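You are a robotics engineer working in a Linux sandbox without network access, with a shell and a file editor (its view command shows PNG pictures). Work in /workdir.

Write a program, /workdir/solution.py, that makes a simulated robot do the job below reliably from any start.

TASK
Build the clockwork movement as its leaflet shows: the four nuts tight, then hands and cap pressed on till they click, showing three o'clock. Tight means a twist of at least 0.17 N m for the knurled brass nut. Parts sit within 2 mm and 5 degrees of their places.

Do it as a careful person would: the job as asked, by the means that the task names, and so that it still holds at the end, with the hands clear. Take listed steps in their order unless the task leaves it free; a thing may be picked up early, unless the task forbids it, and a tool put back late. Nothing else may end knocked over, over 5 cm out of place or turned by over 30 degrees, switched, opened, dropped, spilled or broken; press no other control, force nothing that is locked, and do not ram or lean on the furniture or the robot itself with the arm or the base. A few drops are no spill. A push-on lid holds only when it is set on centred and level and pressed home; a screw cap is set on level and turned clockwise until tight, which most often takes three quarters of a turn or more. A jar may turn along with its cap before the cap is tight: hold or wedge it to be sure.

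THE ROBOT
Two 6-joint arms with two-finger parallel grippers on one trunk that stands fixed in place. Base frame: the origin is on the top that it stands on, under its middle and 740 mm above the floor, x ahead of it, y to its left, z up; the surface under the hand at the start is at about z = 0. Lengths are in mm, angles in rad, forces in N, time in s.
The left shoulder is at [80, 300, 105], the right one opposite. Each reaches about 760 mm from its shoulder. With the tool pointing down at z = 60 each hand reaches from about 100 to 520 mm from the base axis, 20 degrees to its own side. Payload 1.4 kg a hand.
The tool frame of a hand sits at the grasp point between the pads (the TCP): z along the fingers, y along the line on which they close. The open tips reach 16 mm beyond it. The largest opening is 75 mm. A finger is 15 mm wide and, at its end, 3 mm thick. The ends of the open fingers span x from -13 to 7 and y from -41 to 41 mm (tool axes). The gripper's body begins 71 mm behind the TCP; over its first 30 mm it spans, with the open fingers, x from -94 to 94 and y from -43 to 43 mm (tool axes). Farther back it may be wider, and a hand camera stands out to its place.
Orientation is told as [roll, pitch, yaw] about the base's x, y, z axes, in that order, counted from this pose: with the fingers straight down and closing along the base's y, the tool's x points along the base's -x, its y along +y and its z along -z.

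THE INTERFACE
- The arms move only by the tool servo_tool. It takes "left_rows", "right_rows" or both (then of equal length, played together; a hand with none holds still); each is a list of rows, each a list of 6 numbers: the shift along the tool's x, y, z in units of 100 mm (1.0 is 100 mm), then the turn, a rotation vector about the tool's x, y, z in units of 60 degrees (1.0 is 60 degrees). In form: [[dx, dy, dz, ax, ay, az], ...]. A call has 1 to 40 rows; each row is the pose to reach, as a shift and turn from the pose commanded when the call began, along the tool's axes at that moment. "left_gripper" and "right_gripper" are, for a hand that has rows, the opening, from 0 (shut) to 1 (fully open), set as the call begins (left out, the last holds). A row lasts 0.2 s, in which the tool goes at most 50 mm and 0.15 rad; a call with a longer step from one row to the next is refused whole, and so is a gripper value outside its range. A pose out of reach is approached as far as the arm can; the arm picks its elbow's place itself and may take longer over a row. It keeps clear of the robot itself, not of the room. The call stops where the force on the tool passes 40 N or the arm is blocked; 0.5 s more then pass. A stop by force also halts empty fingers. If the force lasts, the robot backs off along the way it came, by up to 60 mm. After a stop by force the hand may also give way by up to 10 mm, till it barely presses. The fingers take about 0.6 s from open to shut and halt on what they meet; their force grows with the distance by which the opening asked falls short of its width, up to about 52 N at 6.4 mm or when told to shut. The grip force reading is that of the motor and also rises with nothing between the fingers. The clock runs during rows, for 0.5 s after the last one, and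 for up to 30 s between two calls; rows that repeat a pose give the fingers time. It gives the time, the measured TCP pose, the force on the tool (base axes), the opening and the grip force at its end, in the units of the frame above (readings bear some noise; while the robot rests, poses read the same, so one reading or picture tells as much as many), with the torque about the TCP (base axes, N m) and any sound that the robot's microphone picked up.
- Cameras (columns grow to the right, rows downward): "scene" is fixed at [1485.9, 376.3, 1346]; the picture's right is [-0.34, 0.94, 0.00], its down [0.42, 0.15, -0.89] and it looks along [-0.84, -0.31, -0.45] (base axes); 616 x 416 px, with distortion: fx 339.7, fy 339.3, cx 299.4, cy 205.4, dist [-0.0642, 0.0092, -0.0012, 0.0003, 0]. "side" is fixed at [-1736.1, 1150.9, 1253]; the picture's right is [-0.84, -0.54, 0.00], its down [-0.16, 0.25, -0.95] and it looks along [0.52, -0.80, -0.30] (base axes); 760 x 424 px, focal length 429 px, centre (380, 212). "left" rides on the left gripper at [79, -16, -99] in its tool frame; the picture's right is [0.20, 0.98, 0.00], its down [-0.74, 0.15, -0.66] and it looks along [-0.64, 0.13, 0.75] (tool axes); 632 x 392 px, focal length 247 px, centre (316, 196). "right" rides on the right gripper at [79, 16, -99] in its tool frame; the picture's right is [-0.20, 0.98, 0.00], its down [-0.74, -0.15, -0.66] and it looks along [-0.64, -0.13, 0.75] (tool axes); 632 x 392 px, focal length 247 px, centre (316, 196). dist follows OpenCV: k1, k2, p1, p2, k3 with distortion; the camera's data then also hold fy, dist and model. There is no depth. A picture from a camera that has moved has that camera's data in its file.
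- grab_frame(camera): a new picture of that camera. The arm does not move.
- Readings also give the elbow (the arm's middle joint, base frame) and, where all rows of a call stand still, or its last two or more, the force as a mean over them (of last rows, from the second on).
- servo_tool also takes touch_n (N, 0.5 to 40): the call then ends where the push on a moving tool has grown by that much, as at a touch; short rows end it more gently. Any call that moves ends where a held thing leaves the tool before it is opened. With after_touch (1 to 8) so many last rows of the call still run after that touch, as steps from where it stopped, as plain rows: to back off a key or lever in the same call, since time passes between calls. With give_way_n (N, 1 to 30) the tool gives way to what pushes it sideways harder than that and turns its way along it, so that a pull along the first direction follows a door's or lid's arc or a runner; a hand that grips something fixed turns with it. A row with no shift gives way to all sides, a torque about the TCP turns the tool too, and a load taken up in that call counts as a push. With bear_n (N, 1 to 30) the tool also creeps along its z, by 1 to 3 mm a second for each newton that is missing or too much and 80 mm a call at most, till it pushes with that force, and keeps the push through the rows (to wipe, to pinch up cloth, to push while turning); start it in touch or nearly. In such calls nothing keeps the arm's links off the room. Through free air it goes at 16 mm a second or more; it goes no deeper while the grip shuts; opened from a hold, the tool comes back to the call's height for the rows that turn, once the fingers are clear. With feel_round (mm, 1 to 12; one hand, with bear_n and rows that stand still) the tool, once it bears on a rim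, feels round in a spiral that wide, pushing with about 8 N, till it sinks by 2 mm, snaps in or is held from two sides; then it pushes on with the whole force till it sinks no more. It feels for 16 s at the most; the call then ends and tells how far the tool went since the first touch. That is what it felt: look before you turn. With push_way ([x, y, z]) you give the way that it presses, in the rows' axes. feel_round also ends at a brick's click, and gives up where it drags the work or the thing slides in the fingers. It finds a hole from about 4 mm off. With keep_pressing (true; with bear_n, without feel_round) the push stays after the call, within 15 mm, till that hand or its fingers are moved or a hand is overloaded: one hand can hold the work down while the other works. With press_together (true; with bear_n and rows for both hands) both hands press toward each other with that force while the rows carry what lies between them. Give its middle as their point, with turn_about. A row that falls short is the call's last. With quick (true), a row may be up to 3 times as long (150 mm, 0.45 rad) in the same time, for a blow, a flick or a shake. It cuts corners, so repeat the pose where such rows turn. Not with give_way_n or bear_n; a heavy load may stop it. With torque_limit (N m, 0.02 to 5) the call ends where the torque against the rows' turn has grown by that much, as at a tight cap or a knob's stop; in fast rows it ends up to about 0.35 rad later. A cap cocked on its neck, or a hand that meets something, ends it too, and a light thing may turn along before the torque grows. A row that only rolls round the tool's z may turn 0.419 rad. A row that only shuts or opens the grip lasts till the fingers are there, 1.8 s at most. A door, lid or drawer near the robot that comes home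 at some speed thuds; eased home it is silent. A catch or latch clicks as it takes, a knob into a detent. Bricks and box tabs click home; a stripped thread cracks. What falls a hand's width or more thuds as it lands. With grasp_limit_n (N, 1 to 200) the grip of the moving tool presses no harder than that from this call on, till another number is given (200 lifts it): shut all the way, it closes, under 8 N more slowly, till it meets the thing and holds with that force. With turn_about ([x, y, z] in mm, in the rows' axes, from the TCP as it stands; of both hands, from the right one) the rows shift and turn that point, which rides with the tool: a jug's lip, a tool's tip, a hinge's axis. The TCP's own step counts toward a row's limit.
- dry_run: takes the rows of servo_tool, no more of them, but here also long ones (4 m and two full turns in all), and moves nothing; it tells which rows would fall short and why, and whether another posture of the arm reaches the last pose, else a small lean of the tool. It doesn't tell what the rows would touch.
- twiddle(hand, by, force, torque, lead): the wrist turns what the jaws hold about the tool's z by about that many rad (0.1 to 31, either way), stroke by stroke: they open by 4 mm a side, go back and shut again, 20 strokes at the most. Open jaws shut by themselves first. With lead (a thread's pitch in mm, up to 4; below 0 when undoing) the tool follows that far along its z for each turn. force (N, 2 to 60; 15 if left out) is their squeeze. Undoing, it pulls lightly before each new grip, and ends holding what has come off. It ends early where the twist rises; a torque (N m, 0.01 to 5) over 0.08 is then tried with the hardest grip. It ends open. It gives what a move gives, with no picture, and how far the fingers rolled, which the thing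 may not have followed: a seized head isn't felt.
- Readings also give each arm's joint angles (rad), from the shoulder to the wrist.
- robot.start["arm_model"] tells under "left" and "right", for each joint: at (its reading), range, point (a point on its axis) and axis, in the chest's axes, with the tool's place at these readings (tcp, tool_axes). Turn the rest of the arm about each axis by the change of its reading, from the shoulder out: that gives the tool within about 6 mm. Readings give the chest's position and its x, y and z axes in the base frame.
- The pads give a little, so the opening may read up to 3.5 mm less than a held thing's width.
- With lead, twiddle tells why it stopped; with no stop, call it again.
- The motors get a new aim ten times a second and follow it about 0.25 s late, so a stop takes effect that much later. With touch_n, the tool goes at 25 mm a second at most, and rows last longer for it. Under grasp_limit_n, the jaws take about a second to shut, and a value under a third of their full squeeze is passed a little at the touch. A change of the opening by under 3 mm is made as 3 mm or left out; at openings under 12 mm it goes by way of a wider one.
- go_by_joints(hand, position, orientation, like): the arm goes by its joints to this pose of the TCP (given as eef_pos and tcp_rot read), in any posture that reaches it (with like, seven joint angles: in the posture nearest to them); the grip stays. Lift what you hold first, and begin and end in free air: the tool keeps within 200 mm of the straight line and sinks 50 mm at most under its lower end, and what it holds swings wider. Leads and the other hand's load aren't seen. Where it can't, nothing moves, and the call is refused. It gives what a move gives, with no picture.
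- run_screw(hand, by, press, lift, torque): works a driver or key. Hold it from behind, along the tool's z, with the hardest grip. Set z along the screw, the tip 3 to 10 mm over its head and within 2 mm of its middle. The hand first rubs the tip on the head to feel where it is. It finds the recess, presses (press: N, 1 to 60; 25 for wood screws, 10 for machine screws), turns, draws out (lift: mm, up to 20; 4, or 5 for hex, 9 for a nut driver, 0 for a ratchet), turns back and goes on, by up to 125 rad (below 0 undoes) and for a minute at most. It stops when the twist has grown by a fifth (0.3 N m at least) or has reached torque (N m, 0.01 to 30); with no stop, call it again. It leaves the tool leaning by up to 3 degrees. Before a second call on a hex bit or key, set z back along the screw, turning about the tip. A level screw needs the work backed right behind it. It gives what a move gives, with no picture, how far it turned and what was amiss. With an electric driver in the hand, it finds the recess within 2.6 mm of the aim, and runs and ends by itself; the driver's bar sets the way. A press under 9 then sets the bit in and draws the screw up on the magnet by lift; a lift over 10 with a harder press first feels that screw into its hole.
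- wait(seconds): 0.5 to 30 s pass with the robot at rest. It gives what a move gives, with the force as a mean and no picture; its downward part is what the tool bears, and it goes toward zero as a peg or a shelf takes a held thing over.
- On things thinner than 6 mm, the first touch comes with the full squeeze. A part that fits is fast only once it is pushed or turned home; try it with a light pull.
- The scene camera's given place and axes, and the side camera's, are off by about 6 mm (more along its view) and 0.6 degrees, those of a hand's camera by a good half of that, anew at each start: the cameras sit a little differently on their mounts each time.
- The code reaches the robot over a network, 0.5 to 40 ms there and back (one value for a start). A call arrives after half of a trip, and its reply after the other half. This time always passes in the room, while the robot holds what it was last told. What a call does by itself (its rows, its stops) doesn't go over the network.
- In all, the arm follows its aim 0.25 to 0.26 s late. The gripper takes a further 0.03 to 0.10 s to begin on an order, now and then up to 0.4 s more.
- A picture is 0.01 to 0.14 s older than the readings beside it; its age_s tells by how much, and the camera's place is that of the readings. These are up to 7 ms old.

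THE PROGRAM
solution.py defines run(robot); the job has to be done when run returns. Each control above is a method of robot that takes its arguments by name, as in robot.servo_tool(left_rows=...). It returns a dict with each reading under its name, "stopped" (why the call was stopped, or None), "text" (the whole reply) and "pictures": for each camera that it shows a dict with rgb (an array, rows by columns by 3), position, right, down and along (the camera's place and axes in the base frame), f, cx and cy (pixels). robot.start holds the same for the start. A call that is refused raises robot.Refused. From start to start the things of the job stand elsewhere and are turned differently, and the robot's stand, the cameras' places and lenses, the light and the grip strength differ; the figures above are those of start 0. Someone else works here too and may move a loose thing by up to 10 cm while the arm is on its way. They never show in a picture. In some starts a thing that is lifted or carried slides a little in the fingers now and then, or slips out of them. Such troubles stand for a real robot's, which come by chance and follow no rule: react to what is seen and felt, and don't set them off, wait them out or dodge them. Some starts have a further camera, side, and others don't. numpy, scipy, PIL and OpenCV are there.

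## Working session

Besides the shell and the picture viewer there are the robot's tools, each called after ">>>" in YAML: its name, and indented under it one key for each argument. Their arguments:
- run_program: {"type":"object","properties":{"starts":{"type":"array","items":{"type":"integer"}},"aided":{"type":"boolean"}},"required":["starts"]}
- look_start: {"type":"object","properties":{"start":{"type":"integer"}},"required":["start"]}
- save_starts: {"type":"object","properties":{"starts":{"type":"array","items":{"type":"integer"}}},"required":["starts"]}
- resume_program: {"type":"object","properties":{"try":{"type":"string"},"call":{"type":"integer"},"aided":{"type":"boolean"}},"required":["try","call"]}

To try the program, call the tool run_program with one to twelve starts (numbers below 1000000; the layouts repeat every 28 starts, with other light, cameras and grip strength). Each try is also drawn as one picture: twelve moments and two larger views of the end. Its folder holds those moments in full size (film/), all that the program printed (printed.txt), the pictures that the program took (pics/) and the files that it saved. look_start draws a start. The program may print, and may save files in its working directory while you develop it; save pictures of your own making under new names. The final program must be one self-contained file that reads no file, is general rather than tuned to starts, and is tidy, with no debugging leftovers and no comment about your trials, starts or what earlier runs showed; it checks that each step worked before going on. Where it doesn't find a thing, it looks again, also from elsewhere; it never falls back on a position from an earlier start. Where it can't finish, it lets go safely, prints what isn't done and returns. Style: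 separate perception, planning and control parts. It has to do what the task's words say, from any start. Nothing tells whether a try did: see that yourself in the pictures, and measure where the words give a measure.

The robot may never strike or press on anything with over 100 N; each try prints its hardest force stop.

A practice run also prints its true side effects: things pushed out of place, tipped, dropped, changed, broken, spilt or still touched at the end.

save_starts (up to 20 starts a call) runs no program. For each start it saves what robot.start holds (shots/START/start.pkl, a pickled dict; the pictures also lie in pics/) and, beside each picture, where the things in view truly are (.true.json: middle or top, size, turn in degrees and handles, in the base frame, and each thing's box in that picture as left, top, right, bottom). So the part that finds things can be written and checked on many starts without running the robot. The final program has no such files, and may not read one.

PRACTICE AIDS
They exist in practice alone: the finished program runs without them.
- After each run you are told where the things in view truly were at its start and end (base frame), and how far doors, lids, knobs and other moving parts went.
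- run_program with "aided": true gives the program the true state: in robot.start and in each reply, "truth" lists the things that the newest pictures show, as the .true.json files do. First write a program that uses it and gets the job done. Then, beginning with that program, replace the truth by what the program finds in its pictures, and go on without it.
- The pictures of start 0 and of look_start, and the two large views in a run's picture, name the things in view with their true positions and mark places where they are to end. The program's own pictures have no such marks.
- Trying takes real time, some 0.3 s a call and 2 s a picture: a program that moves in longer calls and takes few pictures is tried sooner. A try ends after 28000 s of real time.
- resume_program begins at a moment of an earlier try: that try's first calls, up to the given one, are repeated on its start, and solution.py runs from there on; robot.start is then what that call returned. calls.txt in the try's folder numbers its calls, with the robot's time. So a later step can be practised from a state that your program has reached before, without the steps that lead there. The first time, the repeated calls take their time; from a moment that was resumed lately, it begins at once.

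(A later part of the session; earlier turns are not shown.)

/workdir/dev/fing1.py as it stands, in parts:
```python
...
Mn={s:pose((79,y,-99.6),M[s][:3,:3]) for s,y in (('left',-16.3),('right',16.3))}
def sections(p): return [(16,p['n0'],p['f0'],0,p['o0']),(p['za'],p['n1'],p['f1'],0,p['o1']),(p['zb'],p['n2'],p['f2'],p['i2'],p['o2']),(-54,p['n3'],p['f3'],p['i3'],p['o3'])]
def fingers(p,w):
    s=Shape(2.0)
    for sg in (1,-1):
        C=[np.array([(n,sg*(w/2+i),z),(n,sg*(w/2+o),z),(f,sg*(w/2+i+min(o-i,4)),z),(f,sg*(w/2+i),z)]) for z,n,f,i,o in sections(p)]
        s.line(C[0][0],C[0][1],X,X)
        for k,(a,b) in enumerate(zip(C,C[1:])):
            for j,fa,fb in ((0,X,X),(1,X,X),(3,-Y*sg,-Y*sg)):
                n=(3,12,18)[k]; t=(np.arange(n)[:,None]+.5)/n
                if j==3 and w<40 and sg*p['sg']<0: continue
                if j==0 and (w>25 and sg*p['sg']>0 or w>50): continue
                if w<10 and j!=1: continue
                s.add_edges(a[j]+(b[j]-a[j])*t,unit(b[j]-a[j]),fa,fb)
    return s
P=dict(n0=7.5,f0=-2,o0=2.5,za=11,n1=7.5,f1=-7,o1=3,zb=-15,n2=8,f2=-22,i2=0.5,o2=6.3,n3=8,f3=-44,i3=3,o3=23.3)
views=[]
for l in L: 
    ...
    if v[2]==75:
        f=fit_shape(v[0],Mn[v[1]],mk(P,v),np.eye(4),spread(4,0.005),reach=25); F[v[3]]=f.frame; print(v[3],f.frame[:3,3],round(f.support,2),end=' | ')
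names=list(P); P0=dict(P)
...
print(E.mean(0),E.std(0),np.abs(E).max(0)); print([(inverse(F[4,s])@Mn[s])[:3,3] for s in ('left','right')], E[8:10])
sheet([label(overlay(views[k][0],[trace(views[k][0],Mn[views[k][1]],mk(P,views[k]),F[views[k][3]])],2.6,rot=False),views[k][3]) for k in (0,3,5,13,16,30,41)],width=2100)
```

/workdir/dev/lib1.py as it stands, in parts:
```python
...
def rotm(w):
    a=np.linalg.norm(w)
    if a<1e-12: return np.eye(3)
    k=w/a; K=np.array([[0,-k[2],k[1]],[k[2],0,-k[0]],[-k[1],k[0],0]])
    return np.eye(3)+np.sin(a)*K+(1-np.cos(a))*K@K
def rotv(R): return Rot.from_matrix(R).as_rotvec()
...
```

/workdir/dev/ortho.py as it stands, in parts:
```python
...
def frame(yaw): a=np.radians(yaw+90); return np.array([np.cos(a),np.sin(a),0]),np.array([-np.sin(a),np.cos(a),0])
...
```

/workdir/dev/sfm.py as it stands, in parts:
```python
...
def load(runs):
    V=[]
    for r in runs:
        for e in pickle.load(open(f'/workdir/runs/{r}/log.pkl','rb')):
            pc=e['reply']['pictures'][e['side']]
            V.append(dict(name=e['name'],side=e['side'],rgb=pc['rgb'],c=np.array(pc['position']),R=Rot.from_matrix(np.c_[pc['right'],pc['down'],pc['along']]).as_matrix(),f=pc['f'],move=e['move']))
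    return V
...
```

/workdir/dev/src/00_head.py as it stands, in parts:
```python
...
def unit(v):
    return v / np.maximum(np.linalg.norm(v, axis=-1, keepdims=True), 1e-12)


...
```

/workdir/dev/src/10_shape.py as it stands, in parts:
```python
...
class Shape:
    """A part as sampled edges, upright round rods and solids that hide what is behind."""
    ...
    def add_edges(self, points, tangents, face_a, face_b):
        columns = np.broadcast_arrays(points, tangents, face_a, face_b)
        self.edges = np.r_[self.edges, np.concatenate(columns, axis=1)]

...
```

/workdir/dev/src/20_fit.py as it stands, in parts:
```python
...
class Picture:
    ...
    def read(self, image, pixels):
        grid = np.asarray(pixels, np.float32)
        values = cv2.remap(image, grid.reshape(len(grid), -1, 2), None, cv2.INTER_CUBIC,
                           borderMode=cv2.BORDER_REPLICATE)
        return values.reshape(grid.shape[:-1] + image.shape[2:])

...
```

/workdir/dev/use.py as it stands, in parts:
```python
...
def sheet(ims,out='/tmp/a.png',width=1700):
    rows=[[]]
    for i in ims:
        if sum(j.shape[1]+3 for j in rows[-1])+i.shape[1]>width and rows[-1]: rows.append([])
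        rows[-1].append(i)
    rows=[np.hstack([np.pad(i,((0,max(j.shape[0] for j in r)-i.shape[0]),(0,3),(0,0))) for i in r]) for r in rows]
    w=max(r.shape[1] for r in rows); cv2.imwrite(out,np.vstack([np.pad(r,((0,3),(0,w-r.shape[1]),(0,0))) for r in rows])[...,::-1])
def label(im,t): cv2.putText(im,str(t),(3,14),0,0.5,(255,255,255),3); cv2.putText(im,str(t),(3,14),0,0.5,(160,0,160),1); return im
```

View /tmp/a.png

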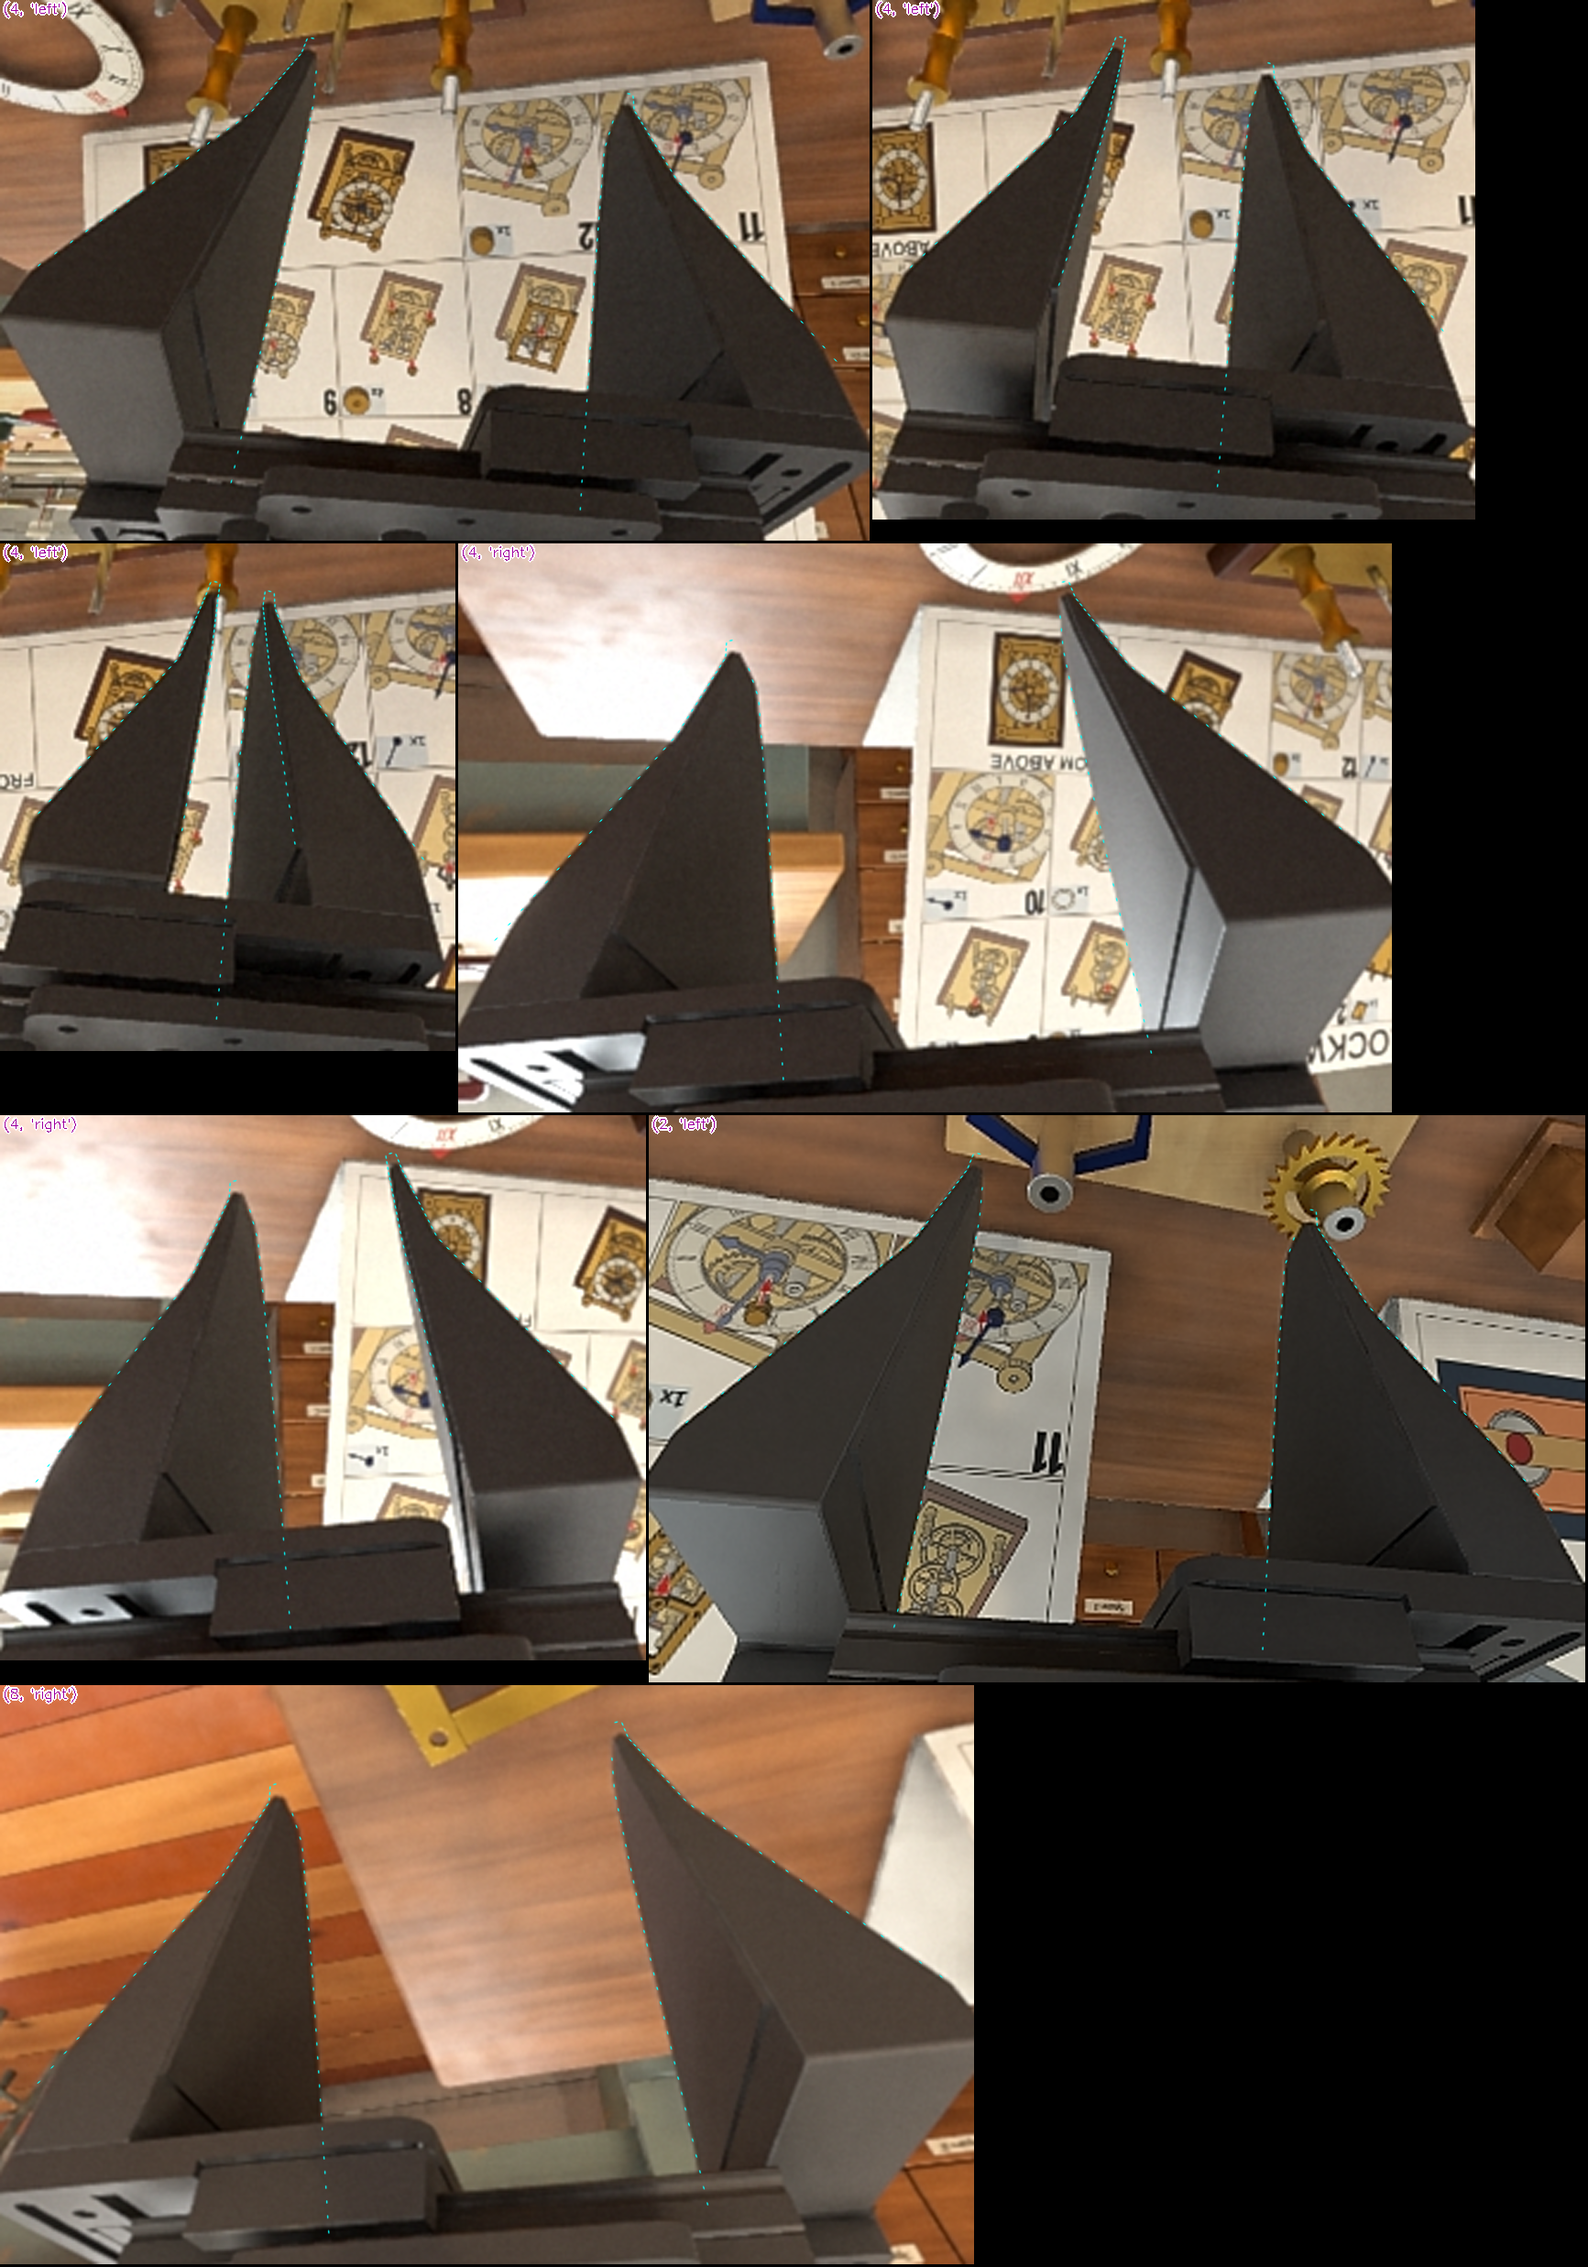

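```bash
cd /workdir/dev; python - <<'E'
s=open('fing1.py').read()
a=s.index("def sections"); b=s.index("views=[]")
s=s[:a]+'''def fingers(p,w):
    s=Shape(2.0)
    def seg(a,b,n,sg):
        a=np.array(a,float)*[1,sg,1]+Y*sg*w/2; b=np.array(b,float)*[1,sg,1]+Y*sg*w/2; t=(np.arange(n)[:,None]+.5)/n
        s.add_edges(a+(b-a)*t,unit(b-a),X,X)
    for sg in (1,-1):
        seg((p['n0'],0,p['zt']),(p['n0'],p['o0'],p['zt']),2,sg)
        seg((p['n0'],p['o0'],p['zt']),(p['n2'],p['o2'],p['zb']),14,sg); seg((p['n2'],p['o2'],p['zb']),(p['n3'],p['o3'],-50),18,sg)
        if w>5 and (w>=40 or sg*p['sg']>0):
            seg((p['n0'],p['i0'],p['zt']),(p['f1'],p['j1'],p['za']),4,sg); seg((p['f1'],p['j1'],p['za']),(p['f2'],p['j2'],-12),12,sg); seg((p['f2'],p['j2'],-12),(p['f3'],p['j3'],-36),10,sg)
        if 5<w<25 and sg*p['sg']<0:
            seg((p['n0'],p['i0'],p['zt']),(p['n2'],p['i2'],-12),12,sg); seg((p['n2'],p['i2'],-12),(p['n3'],p['i3'],-50),12,sg)
    return s
P=dict(n0=6.3,zt=14,o0=2.2,n2=6.3,o2=7.3,zb=-11.8,n3=6.2,o3=23.4,i0=0,f1=-7,j1=0,za=13.4,f2=-29,j2=0.8,f3=-50,j3=2.3,i2=0.8,i3=3.2)
'''+s[b:]
s=s.replace("print(v[3],f.frame[:3,3],round(f.support,2),end=' | ')","pass").replace("(0,3,5,13,16,30,41)","(0,3,5)")
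open('fing2.py','w').write(s)
E
python fing2.py
```

```text
{'n0': 6.12, 'zt': 12.27, 'o0': 2.51, 'n2': 6.21, 'o2': 7.3, 'zb': -14.6, 'n3': 6.22, 'o3': 22.1, 'i0': -0.1, 'f1': -5.62, 'j1': -0.17, 'za': 11.95, 'f2': -27.01, 'j2': 0.53, 'f3': -49.1, 'j3': 2.24, 'i2': 0.51, 'i3': 2.94}
[0.93 0.92 0.91 0.91 0.85 0.91 0.24 0.17 0.83 0.88 0.91 0.9  0.92 0.89 0.89 0.85 0.85 0.93 0.86 0.12 0.17 0.86 0.88 0.91 0.89 0.89 0.91 0.87 0.92 0.94 0.92 0.91 0.93 0.92 0.95 0.96 0.91 0.9  0.93
 0.9  0.91 0.96 0.95 0.93 0.94 0.95 0.92 0.92 0.92 0.91 0.9  0.93 0.91 0.92 0.93 0.9  0.94 0.93 0.93 0.94 0.93 0.93 0.9  0.92 0.9  0.92 0.87 0.92 0.92 0.93 0.92 0.95 0.93 0.95 0.93 0.92 0.89 0.92
 0.94 0.93]
[-0.02 -0.66 -2.15  0.02 -0.04  0.  ] [2.8  2.17 3.03 0.2  0.22 0.14] [ 5.65  6.08 10.12  0.56  0.59  0.41]
[array([  81.38,  -14.22, -108.55]), array([ 79.75,  18.  , -99.47])] [[ 2.38  2.08 -8.95  0.09 -0.15  0.41]
 [ 0.75  1.7   0.13 -0.13 -0.04 -0.23]]
```

View /tmp/a.png

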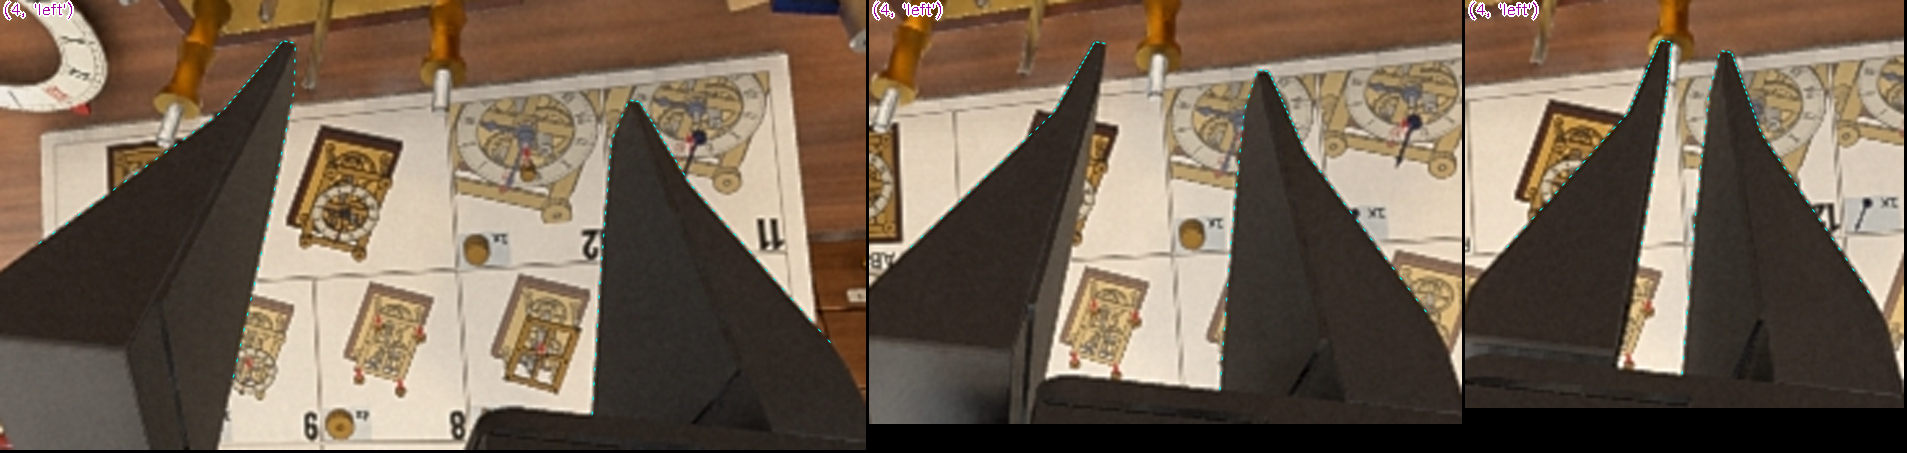

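```bash
cd /workdir/dev; python - <<'E'
import json,glob,pickle,numpy as np
np.set_printoptions(precision=3,suppress=True,linewidth=200)
zs=set()
for k in range(28):
    for f in glob.glob(f'/workdir/shots/{k}/pics/*.true.json'):
        for t in json.load(open(f))['things']: zs.add((t['name'],tuple(t['foot_top_z'])))
print(sorted(zs))
st=pickle.load(open('/workdir/shots/4/start.pkl','rb'))
print(st['arm_model']['left']); print([k for k in st])
for k in (0,1,2,9,17): 
    s=pickle.load(open(f'/workdir/shots/{k}/start.pkl','rb')); print(s['chest position'],s['left_eef_pos'],s['right_eef_pos'],s['pictures']['left']['position'])
E
ls /workdir/runs/006_start4; head -c 2500 /workdir/runs/006_start4/printed.txt; head -20 /workdir/runs/006_start4/calls.txt | cut -c1-250
```

```text
[('blue steel anchor', (10.0, 64.0)), ('candle mould foot', (0.0, 26.0)), ('clock back plate', (0.0, 119.0)), ('clock dial', (0.0, 11.0)), ('clock front plate', (14.0, 29.0)), ('clockwork leaflet', (0.0, 265.0)), ('domed brass cap', (0.0, 13.0)), ('escape wheel', (10.0, 64.0)), ('great wheel', (10.0, 64.0)), ('knurled brass nut', (0.0, 13.0)), ('long minute hand', (-1.0, 9.0)), ('minute wheel', (10.0, 64.0)), ('peg board', (0.0, 30.0)), ('plate rest', (0.0, 14.0)), ('short hour hand', (0.0, 9.0)), ('small wheel', (10.0, 64.0)), ('wick pin', (6.0, 126.0)), ('wick pin block', (0.0, 40.0)), ('wooden wick bridge', (0.0, 18.0))]
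{'at': [0.00628, 0.44558, 0.0, 1.31301, 1.39749, 1.56556, 0.00733], 'range': [[-2.58309, 3.01942], [-1.53589, 2.05949], [0.0, 0.0], [0.03491, 3.05433], [-1.53589, 1.53589], [0.03491, 3.10669], [-2.05949, 2.05949]], 'point': [[60.0, 300.0, -40.9], [80.0, 299.8, 0.0], [80.0, 299.8, 0.0], [193.8, 299.1, 238.3], [445.7, 297.6, 251.5], [484.1, 297.3, 176.9], [444.1, 297.4, 142.2]], 'axis': [[0.0, 0.0, -1.0], [0.0063, 1.0, 0.0], [0.0, 0.0, 0.0], [0.0063, 1.0, 0.0], [0.0063, 1.0, 0.0], [0.9999, -0.0062, -0.0144], [0.0145, 0.0052, 0.9999]], 'slides': [False, False, False, False, False, False, False], 'tcp': [398.2, 296.7, 11.8], 'tool_axes': [[-0.9999, -0.0011, 0.0145], [-0.0012, 1.0, -0.0052], [-0.0145, -0.0052, -0.9999]]}
['stopped', 'text', 'time_s', 'left_eef_pos', 'left_tcp_rot', 'left_contact_force', 'left_moment', 'left_width', 'left_finger_force', 'left_joint angles', 'left_elbow', 'right_eef_pos', 'right_tcp_rot', 'right_contact_force', 'right_moment', 'right_width', 'right_finger_force', 'right_joint angles', 'right_elbow', 'chest position', 'chest axes', 'head pan, tilt', 'pictures', 'arm_model']
[-0.2, 0.0, 105.0] [398.9, 296.1, 111.1] [398.6, -296.7, 119.1] [320.9 280.7 212.1]
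[-0.1, -0.1, 104.9] [398.7, 296.6, 110.3] [398.8, -296.4, 119.0] [321.6 280.7 211.3]
[-0.1, 0.1, 104.8] [400.0, 296.9, 110.8] [398.6, -296.8, 118.2] [322.3 280.7 211.7]
[0.1, 0.1, 105.0] [392.8, 296.7, 115.7] [398.8, -296.3, 118.8] [318.1 280.2 218.3]
[0.1, 0.2, 104.9] [398.2, 296.8, 111.2] [398.4, -296.0, 117.1] [320.5 280.9 212. ]
calls.txt
film
film.png
pics
printed.txt
solution.py
left sync err [ 0.1 -0.8 -0.4] [-0.  0.  0.] 0.8
start t 2.7 cmd [0. 0. 0.] pos [ 0.5 -0.1 -2.4] dq mrad [-4.1 14.  -6.   7.4 -6.4 -1.3] F [0.1, -0.2, -1.2]
wait t 6.2 cmd [0. 0. 0.] pos [ 0.5 -0.1 -2.3] dq mrad [-4.1 14.1 -6.5  7.8 -6.4 -1.3] F [0.7, -0.1, -0.4]
wait t 9.8 cmd [0. 0. 0.] pos [ 0.5 -0.1 -2.2] dq mrad [-4.1 14.2 -7.   8.2 -6.4 -1.3] F [0.3, -0.3, -0.6]
x t 10.5 cmd [1. 0. 0.] pos [ 0.9 -0.3 -2.2] dq mrad [-2.4 10.8 -3.4  6.  -6.   0.3] F [0.0, 0.0, -0.8]
x t 11.2 cmd [2. 0. 0.] pos [ 1.  -0.2 -2.2] dq mrad [-1.   7.7 -0.5  6.1 -5.5  1.5] F [-0.4, -0.1, -0.1]
x t 11.9 cmd [3. 0. 0.] pos [ 1.1  0.  -1.9] dq mrad [-0.1  2.8  3.3  5.3 -5.3  2.5] F [-0.7, 0.1, 0.1]
x t 12.6 cmd [4. 0. 0.] pos [ 1.4  0.2 -1.7] dq mrad [ 0.6  0.3  4.9  6.1 -4.4  5.1] F [-0.3, 0.0, -0.9]
x t 13.3 cmd [6. 0. 0.] pos [ 3.5 -0.5 -0.3] dq mrad [ 3.4 -1.5  1.7  6.  -3.1  4. ] F [-0.4, 0.5, 0.4]
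x t 14.0 cmd [8. 0. 0.] pos [ 5.7  0.3 -1.1] dq mrad [ 0.7 -1.3  4.4  5.1 -3.2  3.3] F [-1.2, -0.4, -0.8]
x t 14.7 cmd [7. 0. 0.] pos [ 5.5  0.2 -1. ] dq mrad [-0.4  1.6  1.2  5.5 -3.5  2.3] F [-0.4, 0.9, 0.4]
x t 15.4 cmd [6. 0. 0.] pos [ 5.3 -0.1 -0.9] dq mrad [-1.   4.9 -2.4  5.8 -4.4 -0.2] F [0.5, 0.2, 0.5]
x t 16.1 cmd [5. 0. 0.] pos [ 5.  -0.5 -0.6] dq mrad [-1.1  8.2 -6.8  7.  -4.8 -1.2] F [0.4, -0.8, 0.1]
x t 16.9 cmd [4. 0. 0.] pos [ 4.1 -0.1 -0.2] dq mrad [-2.6  6.3 -6.3  6.3 -5.5 -2.6] F [1.3, -0.1, -0.1]
x t 17.6 cmd [2. 0. 0.] pos [ 2.1 -0.8 -1.1] dq mrad [-0.4  8.6 -5.1  4.8 -4.6 -0.5] F [1.5, 0.9, 0.9]
x t 18.3 cmd [0. 0. 0.] pos [-0.4  0.  -0.8] dq mrad [-2.   3.9 -1.4  3.9 -5.3 -2. ] F [1.4, 0.4, 0.2]
x t 19.0 cmd [-2.  0.  0.] pos [-1.7 -0.2 -0.1] dq mrad [-3.9  6.3 -6.4  5.5 -7.7 -2.9] F [-0.3, -1.1, 0.5]
x t 19.7 cmd [-4.  0.  0.] pos [-3.7 -0.5 -0.8] dq mrad [-1.9  7.1 -4.3  3.6 -5.6 -2.8] F [0.5, -0.7, 0.6]
x t 20.4 cmd [0. 0. 0.] pos [-2.6  0.2 -0.7] dq mrad [ 1.3 -5.4  7.2  2.4 -4.7  0.2] F [-1.2, 0.5, -1.7]
y t 21.1 cmd [0. 1. 0.] pos [-1.7  0.9  0.1] dq mrad [ 1.3 -2.2  1.1  4.2 -2.7  3. ] F [-1.2, -0.3, -0.5]
y t 21.8 cmd [0. 2. 0.] pos [-1.4  1.3  0.1] dq mrad [ 2.6 -0.1 -0.8  4.1 -2.2  4.3] F [-0.3, 0.5, 0.4]
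y t 22.5 cmd [0. 3. 0.] pos [-0.7  2.6 -0.1] dq mrad [ 0.4  1.4 -1.4  3.2 -2.6  3.1] F [-0.3, -0.3, 0.2]
y t 23.2 cmd [0. 4. 0.] pos [-0.1  3.7 -0.1] dq mrad [ 0.2  3.  -2.9  3.  -0.7  3. ] F [0.5, -0.1, 0.1]
y t 24.0 cmd [0. 6. 0.] pos [0.7 5.  0.3] dq mrad [ 0.9  5.4 -6.5  2.1 -0.6  3.7] F [1.0, -1.6, 0.2]
y t 24.7 cmd [0. 8. 0.] pos [0.4 7.5 01 0.8 s go_by_joints
2 2.7 s servo_tool
3 6.2 s wait
4 9.8 s wait
5 10.5 s servo_tool
6 11.2 s servo_tool
7 11.9 s servo_tool
8 12.6 s servo_tool
9 13.3 s servo_tool
10 14.0 s servo_tool
11 14.7 s servo_tool
12 15.4 s servo_tool
13 16.1 s servo_tool
14 16.9 s servo_tool
15 17.6 s servo_tool
16 18.3 s servo_tool
17 19.0 s servo_tool
18 19.7 s servo_tool
19 20.4 s servo_tool
20 21.1 s servo_tool
```

```bash
cd /workdir/dev; python - <<'E'
exec(open('use.py').read())
ims=[]
for k in range(28):
    s=pickle.load(open(f'/workdir/shots/{k}/start.pkl','rb'))
    ims.append(label(cv2.resize(s['pictures']['right' if k%2 else 'left']['rgb'][:260][::-1,::-1],None,fx=0.62,fy=0.62,interpolation=cv2.INTER_AREA),k))
sheet(ims,width=1600)
E
```

```text
(no output)
```

View /tmp/a.png

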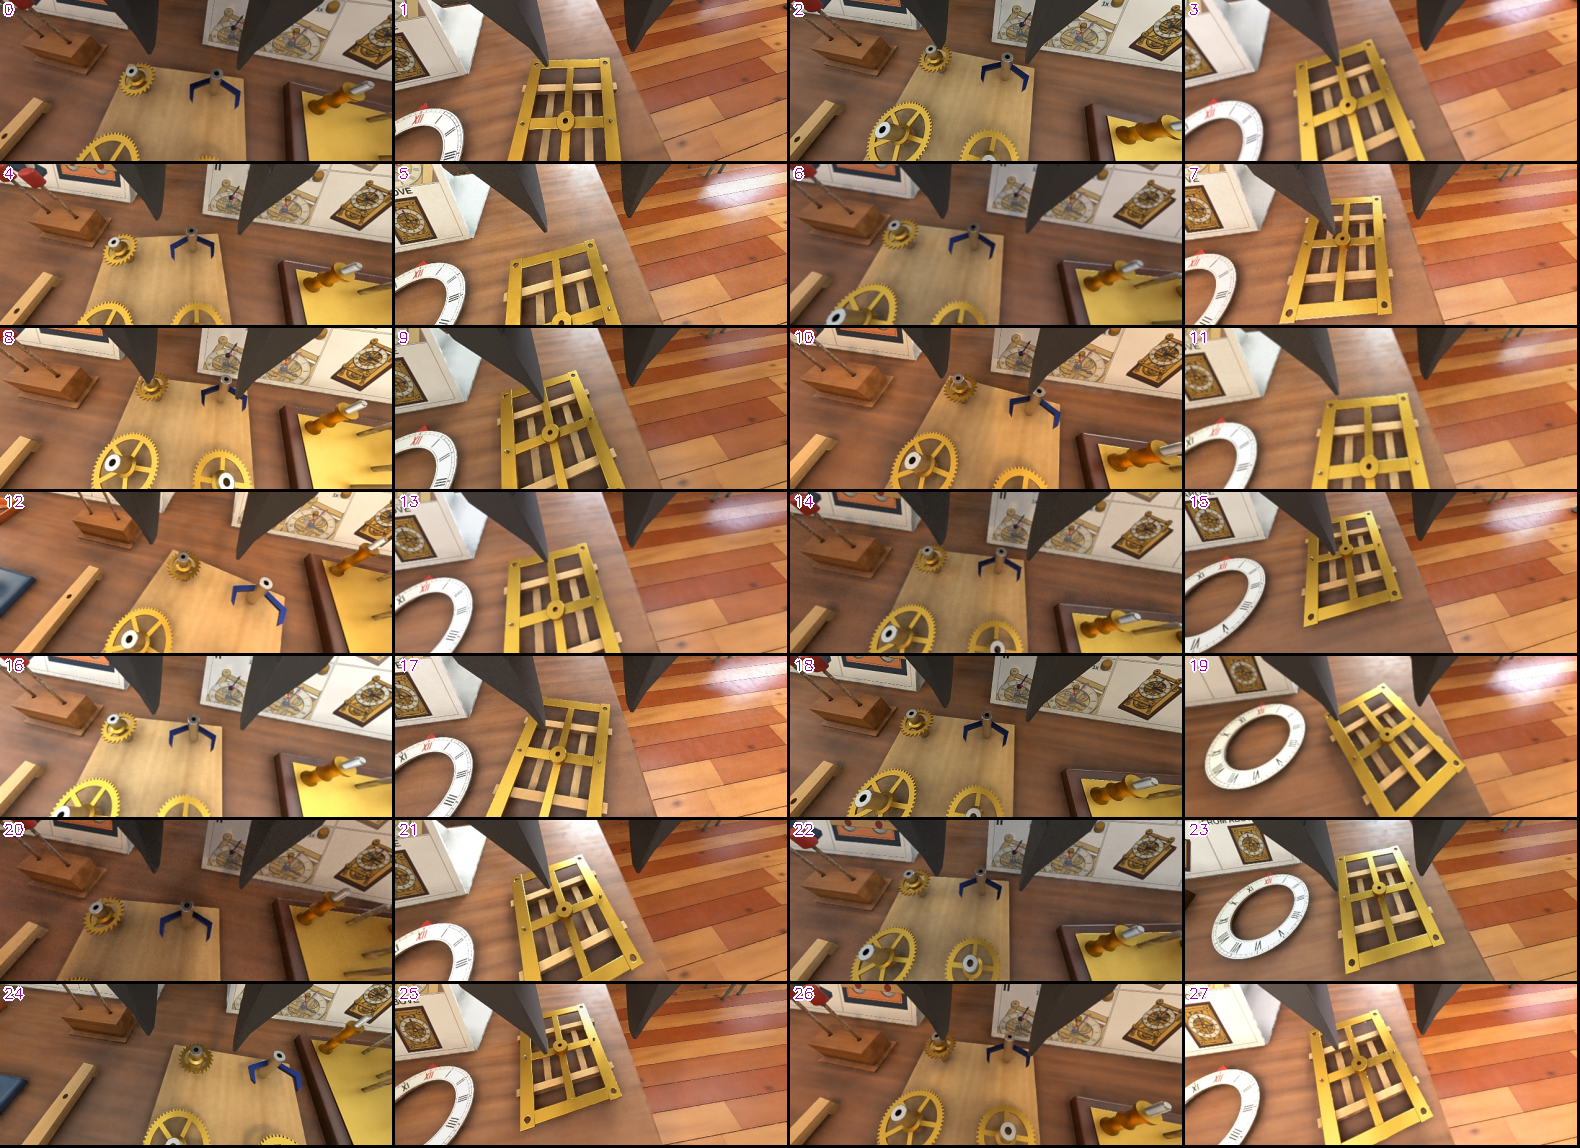

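```bash
cd /workdir/dev; python - <<'E'
s=open('armerr.py').read().split("np.set_printoptions")[0]
exec(s)
np.set_printoptions(precision=2,suppress=True,linewidth=200)
for sd in ('left','right'):
    mt=np.array([v['mt'] for v in D if v['side']==sd]); print(mt.mean(0),mt.std(0))
    Rm=Rot.from_matrix([v['mR'] for v in D if v['side']==sd]); m=Rm.mean(); print(np.degrees((m.inv()*Rm).as_rotvec()).std(0),m.as_matrix().round(4).tolist())
    for v in D:
        if v['side']==sd: v['mt0'],v['mR0'],v['mtm'],v['mRm']=v['mt'],v['mR'],mt.mean(0),m.as_matrix()
for a in (0,0.5,1):
    for v in D: v['mt']=v['mtm']+a*(v['mt0']-v['mtm']); v['mR']=v['mRm']@rotm(a*rotv(v['mRm'].T@v['mR0']))
    for mode in (1,3):
        r=least_squares(res,np.zeros(67),args=(mode,),loss='soft_l1',x_scale='jac',max_nfev=12); e=r.fun[:6*len(D)].reshape(-1,6)
        print(a,mode,'mad',np.median(np.abs(e),0)*1.48,r.cost)
        if a==1:
            for x in (r.x[7:37],r.x[37:]): print('   off',np.degrees(x[:6]),'cam',x[6:9],np.degrees(x[9:12]),'comp',np.degrees(x[12:18]),'bl',np.degrees(x[18:24]),'dir',np.degrees(x[24:]))
print(np.array([v['tau'] for v in D]).mean(0),np.array([v['tau'] for v in D]).std(0))
L=pickle.load(open('/workdir/runs/007_start4/log.pkl','rb'))
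for l in L[:8]:
    p=l['reply']['pictures']['left']; print(p['position'],p['along'],p.get('age_s'),l['move']['left_eef_pos'],l['move']['left_tcp_rot'])
print(L[0]['move']['text']); print(L[0]['reply']['text']); print(L[0]['reply']['pictures']['left'].keys())
E
```

```text
[ 79.14 -16.44 -99.83] [0.23 0.26 0.17]
[0.05 0.04 0.03] [[0.2025, -0.7386, -0.643], [0.9793, 0.1523, 0.1335], [-0.0007, -0.6567, 0.7542]]
[ 78.99  16.23 -99.5 ] [0.25 0.24 0.18]
[0.05 0.04 0.04] [[-0.2035, -0.7383, -0.6431], [0.9791, -0.1535, -0.1335], [-0.0002, -0.6568, 0.7541]]
0 1 mad [0.44 0.43 0.4  0.36 0.28 0.53] 30.031526594087737
0 3 mad [0.37 0.42 0.35 0.29 0.27 0.28] 23.749639201806982
0.5 1 mad [0.44 0.47 0.4  0.33 0.27 0.53] 28.362848735553705
0.5 3 mad [0.36 0.47 0.36 0.27 0.28 0.28] 22.173457706481894
1 1 mad [0.45 0.5  0.35 0.35 0.26 0.47] 28.267492878621788
   off [-1.24  0.04 -0.13  0.94  1.34  0.37] cam [ 2.96  0.78 -7.69] [ 0.    0.08 -0.04] comp [-0.    0.04  0.07  0.4   0.68 -0.25] bl [ 0. -0.  0. -0. -0. -0.] dir [-0. -0. -0.  0. -0.  0.]
   off [ 1.36 -0.29 -0.28 -2.46 -1.04 -1.82] cam [1.04 1.76 2.28] [-0.11  0.06 -0.13] comp [ 0.    0.04  0.05  0.4   0.82 -0.36] bl [0. 0. 0. 0. 0. 0.] dir [0. 0. 0. 0. 0. 0.]
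1 3 mad [0.4  0.47 0.29 0.26 0.28 0.26] 22.182480128718026
   off [-1.22 -0.55 -0.07  0.88  1.36  0.4 ] cam [ 2.93  0.86 -7.69] [ 0.    0.04 -0.05] comp [0.   0.04 0.08 0.3  0.7  0.11] bl [ 0.    0.65 -0.02  0.06 -0.04 -0.09] dir [-0.06 -0.01 -0.02 -0.02 -0.05 -0.02]
   off [ 1.38 -0.15 -0.18 -2.63 -1.04 -1.82] cam [1.08 1.76 2.2 ] [-0.11  0.04 -0.12] comp [ 0.    0.04  0.04  0.25  0.89 -0.67] bl [ 0.   -0.04 -0.04  0.19 -0.05  0.07] dir [-0.09 -0.01  0.01  0.01 -0.05 -0.03]
[ 0.    5.84  5.12  0.41 -0.01 -0.  ] [0.   2.57 0.37 0.37 0.28 0.12]
[228.1 205.1 221.8] [ 0.82 -0.2  -0.54] 0.038 [330.8, 179.2, 148.9] [-0.003, -0.293, -0.402]
[227.9 204.8 221.8] [ 0.82 -0.2  -0.54] 0.041 [330.6, 178.9, 148.9] [-0.002, -0.293, -0.402]
[227.3 205.3 221.8] [ 0.82 -0.2  -0.54] 0.044 [330.2, 179.4, 149.0] [-0.002, -0.293, -0.402]
[227.3 205.2 221.7] [ 0.82 -0.2  -0.54] 0.047 [330.1, 179.3, 149.0] [-0.002, -0.293, -0.402]
[227.3 205.2 221.7] [ 0.82 -0.2  -0.54] 0.017 [330.1, 179.3, 149.0] [-0.002, -0.293, -0.402]
[227.3 205.1 221.7] [ 0.82 -0.2  -0.54] 0.019 [330.1, 179.2, 149.0] [-0.002, -0.293, -0.403]
[227.3 205.1 221.7] [ 0.82 -0.2  -0.54] 0.021 [330.1, 179.2, 149.0] [-0.002, -0.293, -0.403]
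[240.3 283.4 220.3] [ 0.72  0.13 -0.68] 0.04 [329.3, 299.9, 129.4] [-0.002, -0.101, -0.002]
time_s: 3.6
left_eef_pos: [330.8, 179.2, 148.9]
left_tcp_rot: [-0.003, -0.293, -0.402]
left_contact_force: [1.3, 0.4, 0.6]
left_mean force: [0.69, -0.27, 0.6]
left_moment: [0.01, -0.01, 0.0]
left_width: 75.0
left_finger_force: 0.0
left_joint angles: [0.419, -0.007, 0.0, 1.728, 1.129, 1.573, 0.017]
left_elbow: [77.0, 292.9, 368.9]
right_eef_pos: [395.1, -296.3, 124.0]
right_tcp_rot: [0.005, 0.042, -0.002]
right_contact_force: [-0.5, 0.0, 0.1]
right_mean force: [-0.05, 0.01, -0.05]
right_moment: [-0.02, 0.02, -0.01]
right_width: 75.0
right_finger_force: 0.1
right_joint angles: [0.007, 0.461, 0.0, 1.267, 1.456, 1.566, 0.009]
right_elbow: [198.0, -298.9, 341.1]
left joints allow a turn about the tool's z of: [2.094, -2.094]
chest position: [-0.1, -0.0, 105.0]
chest axes: [[1.0, 0.0, 0.0], [0.0, 1.0, 0.0], [0.0, 0.0, 1.0]]
head pan, tilt: [0.031, 1.119]
taken
dict_keys(['position', 'right', 'down', 'along', 'f', 'cx', 'cy', 'age_s', 'rgb'])
```

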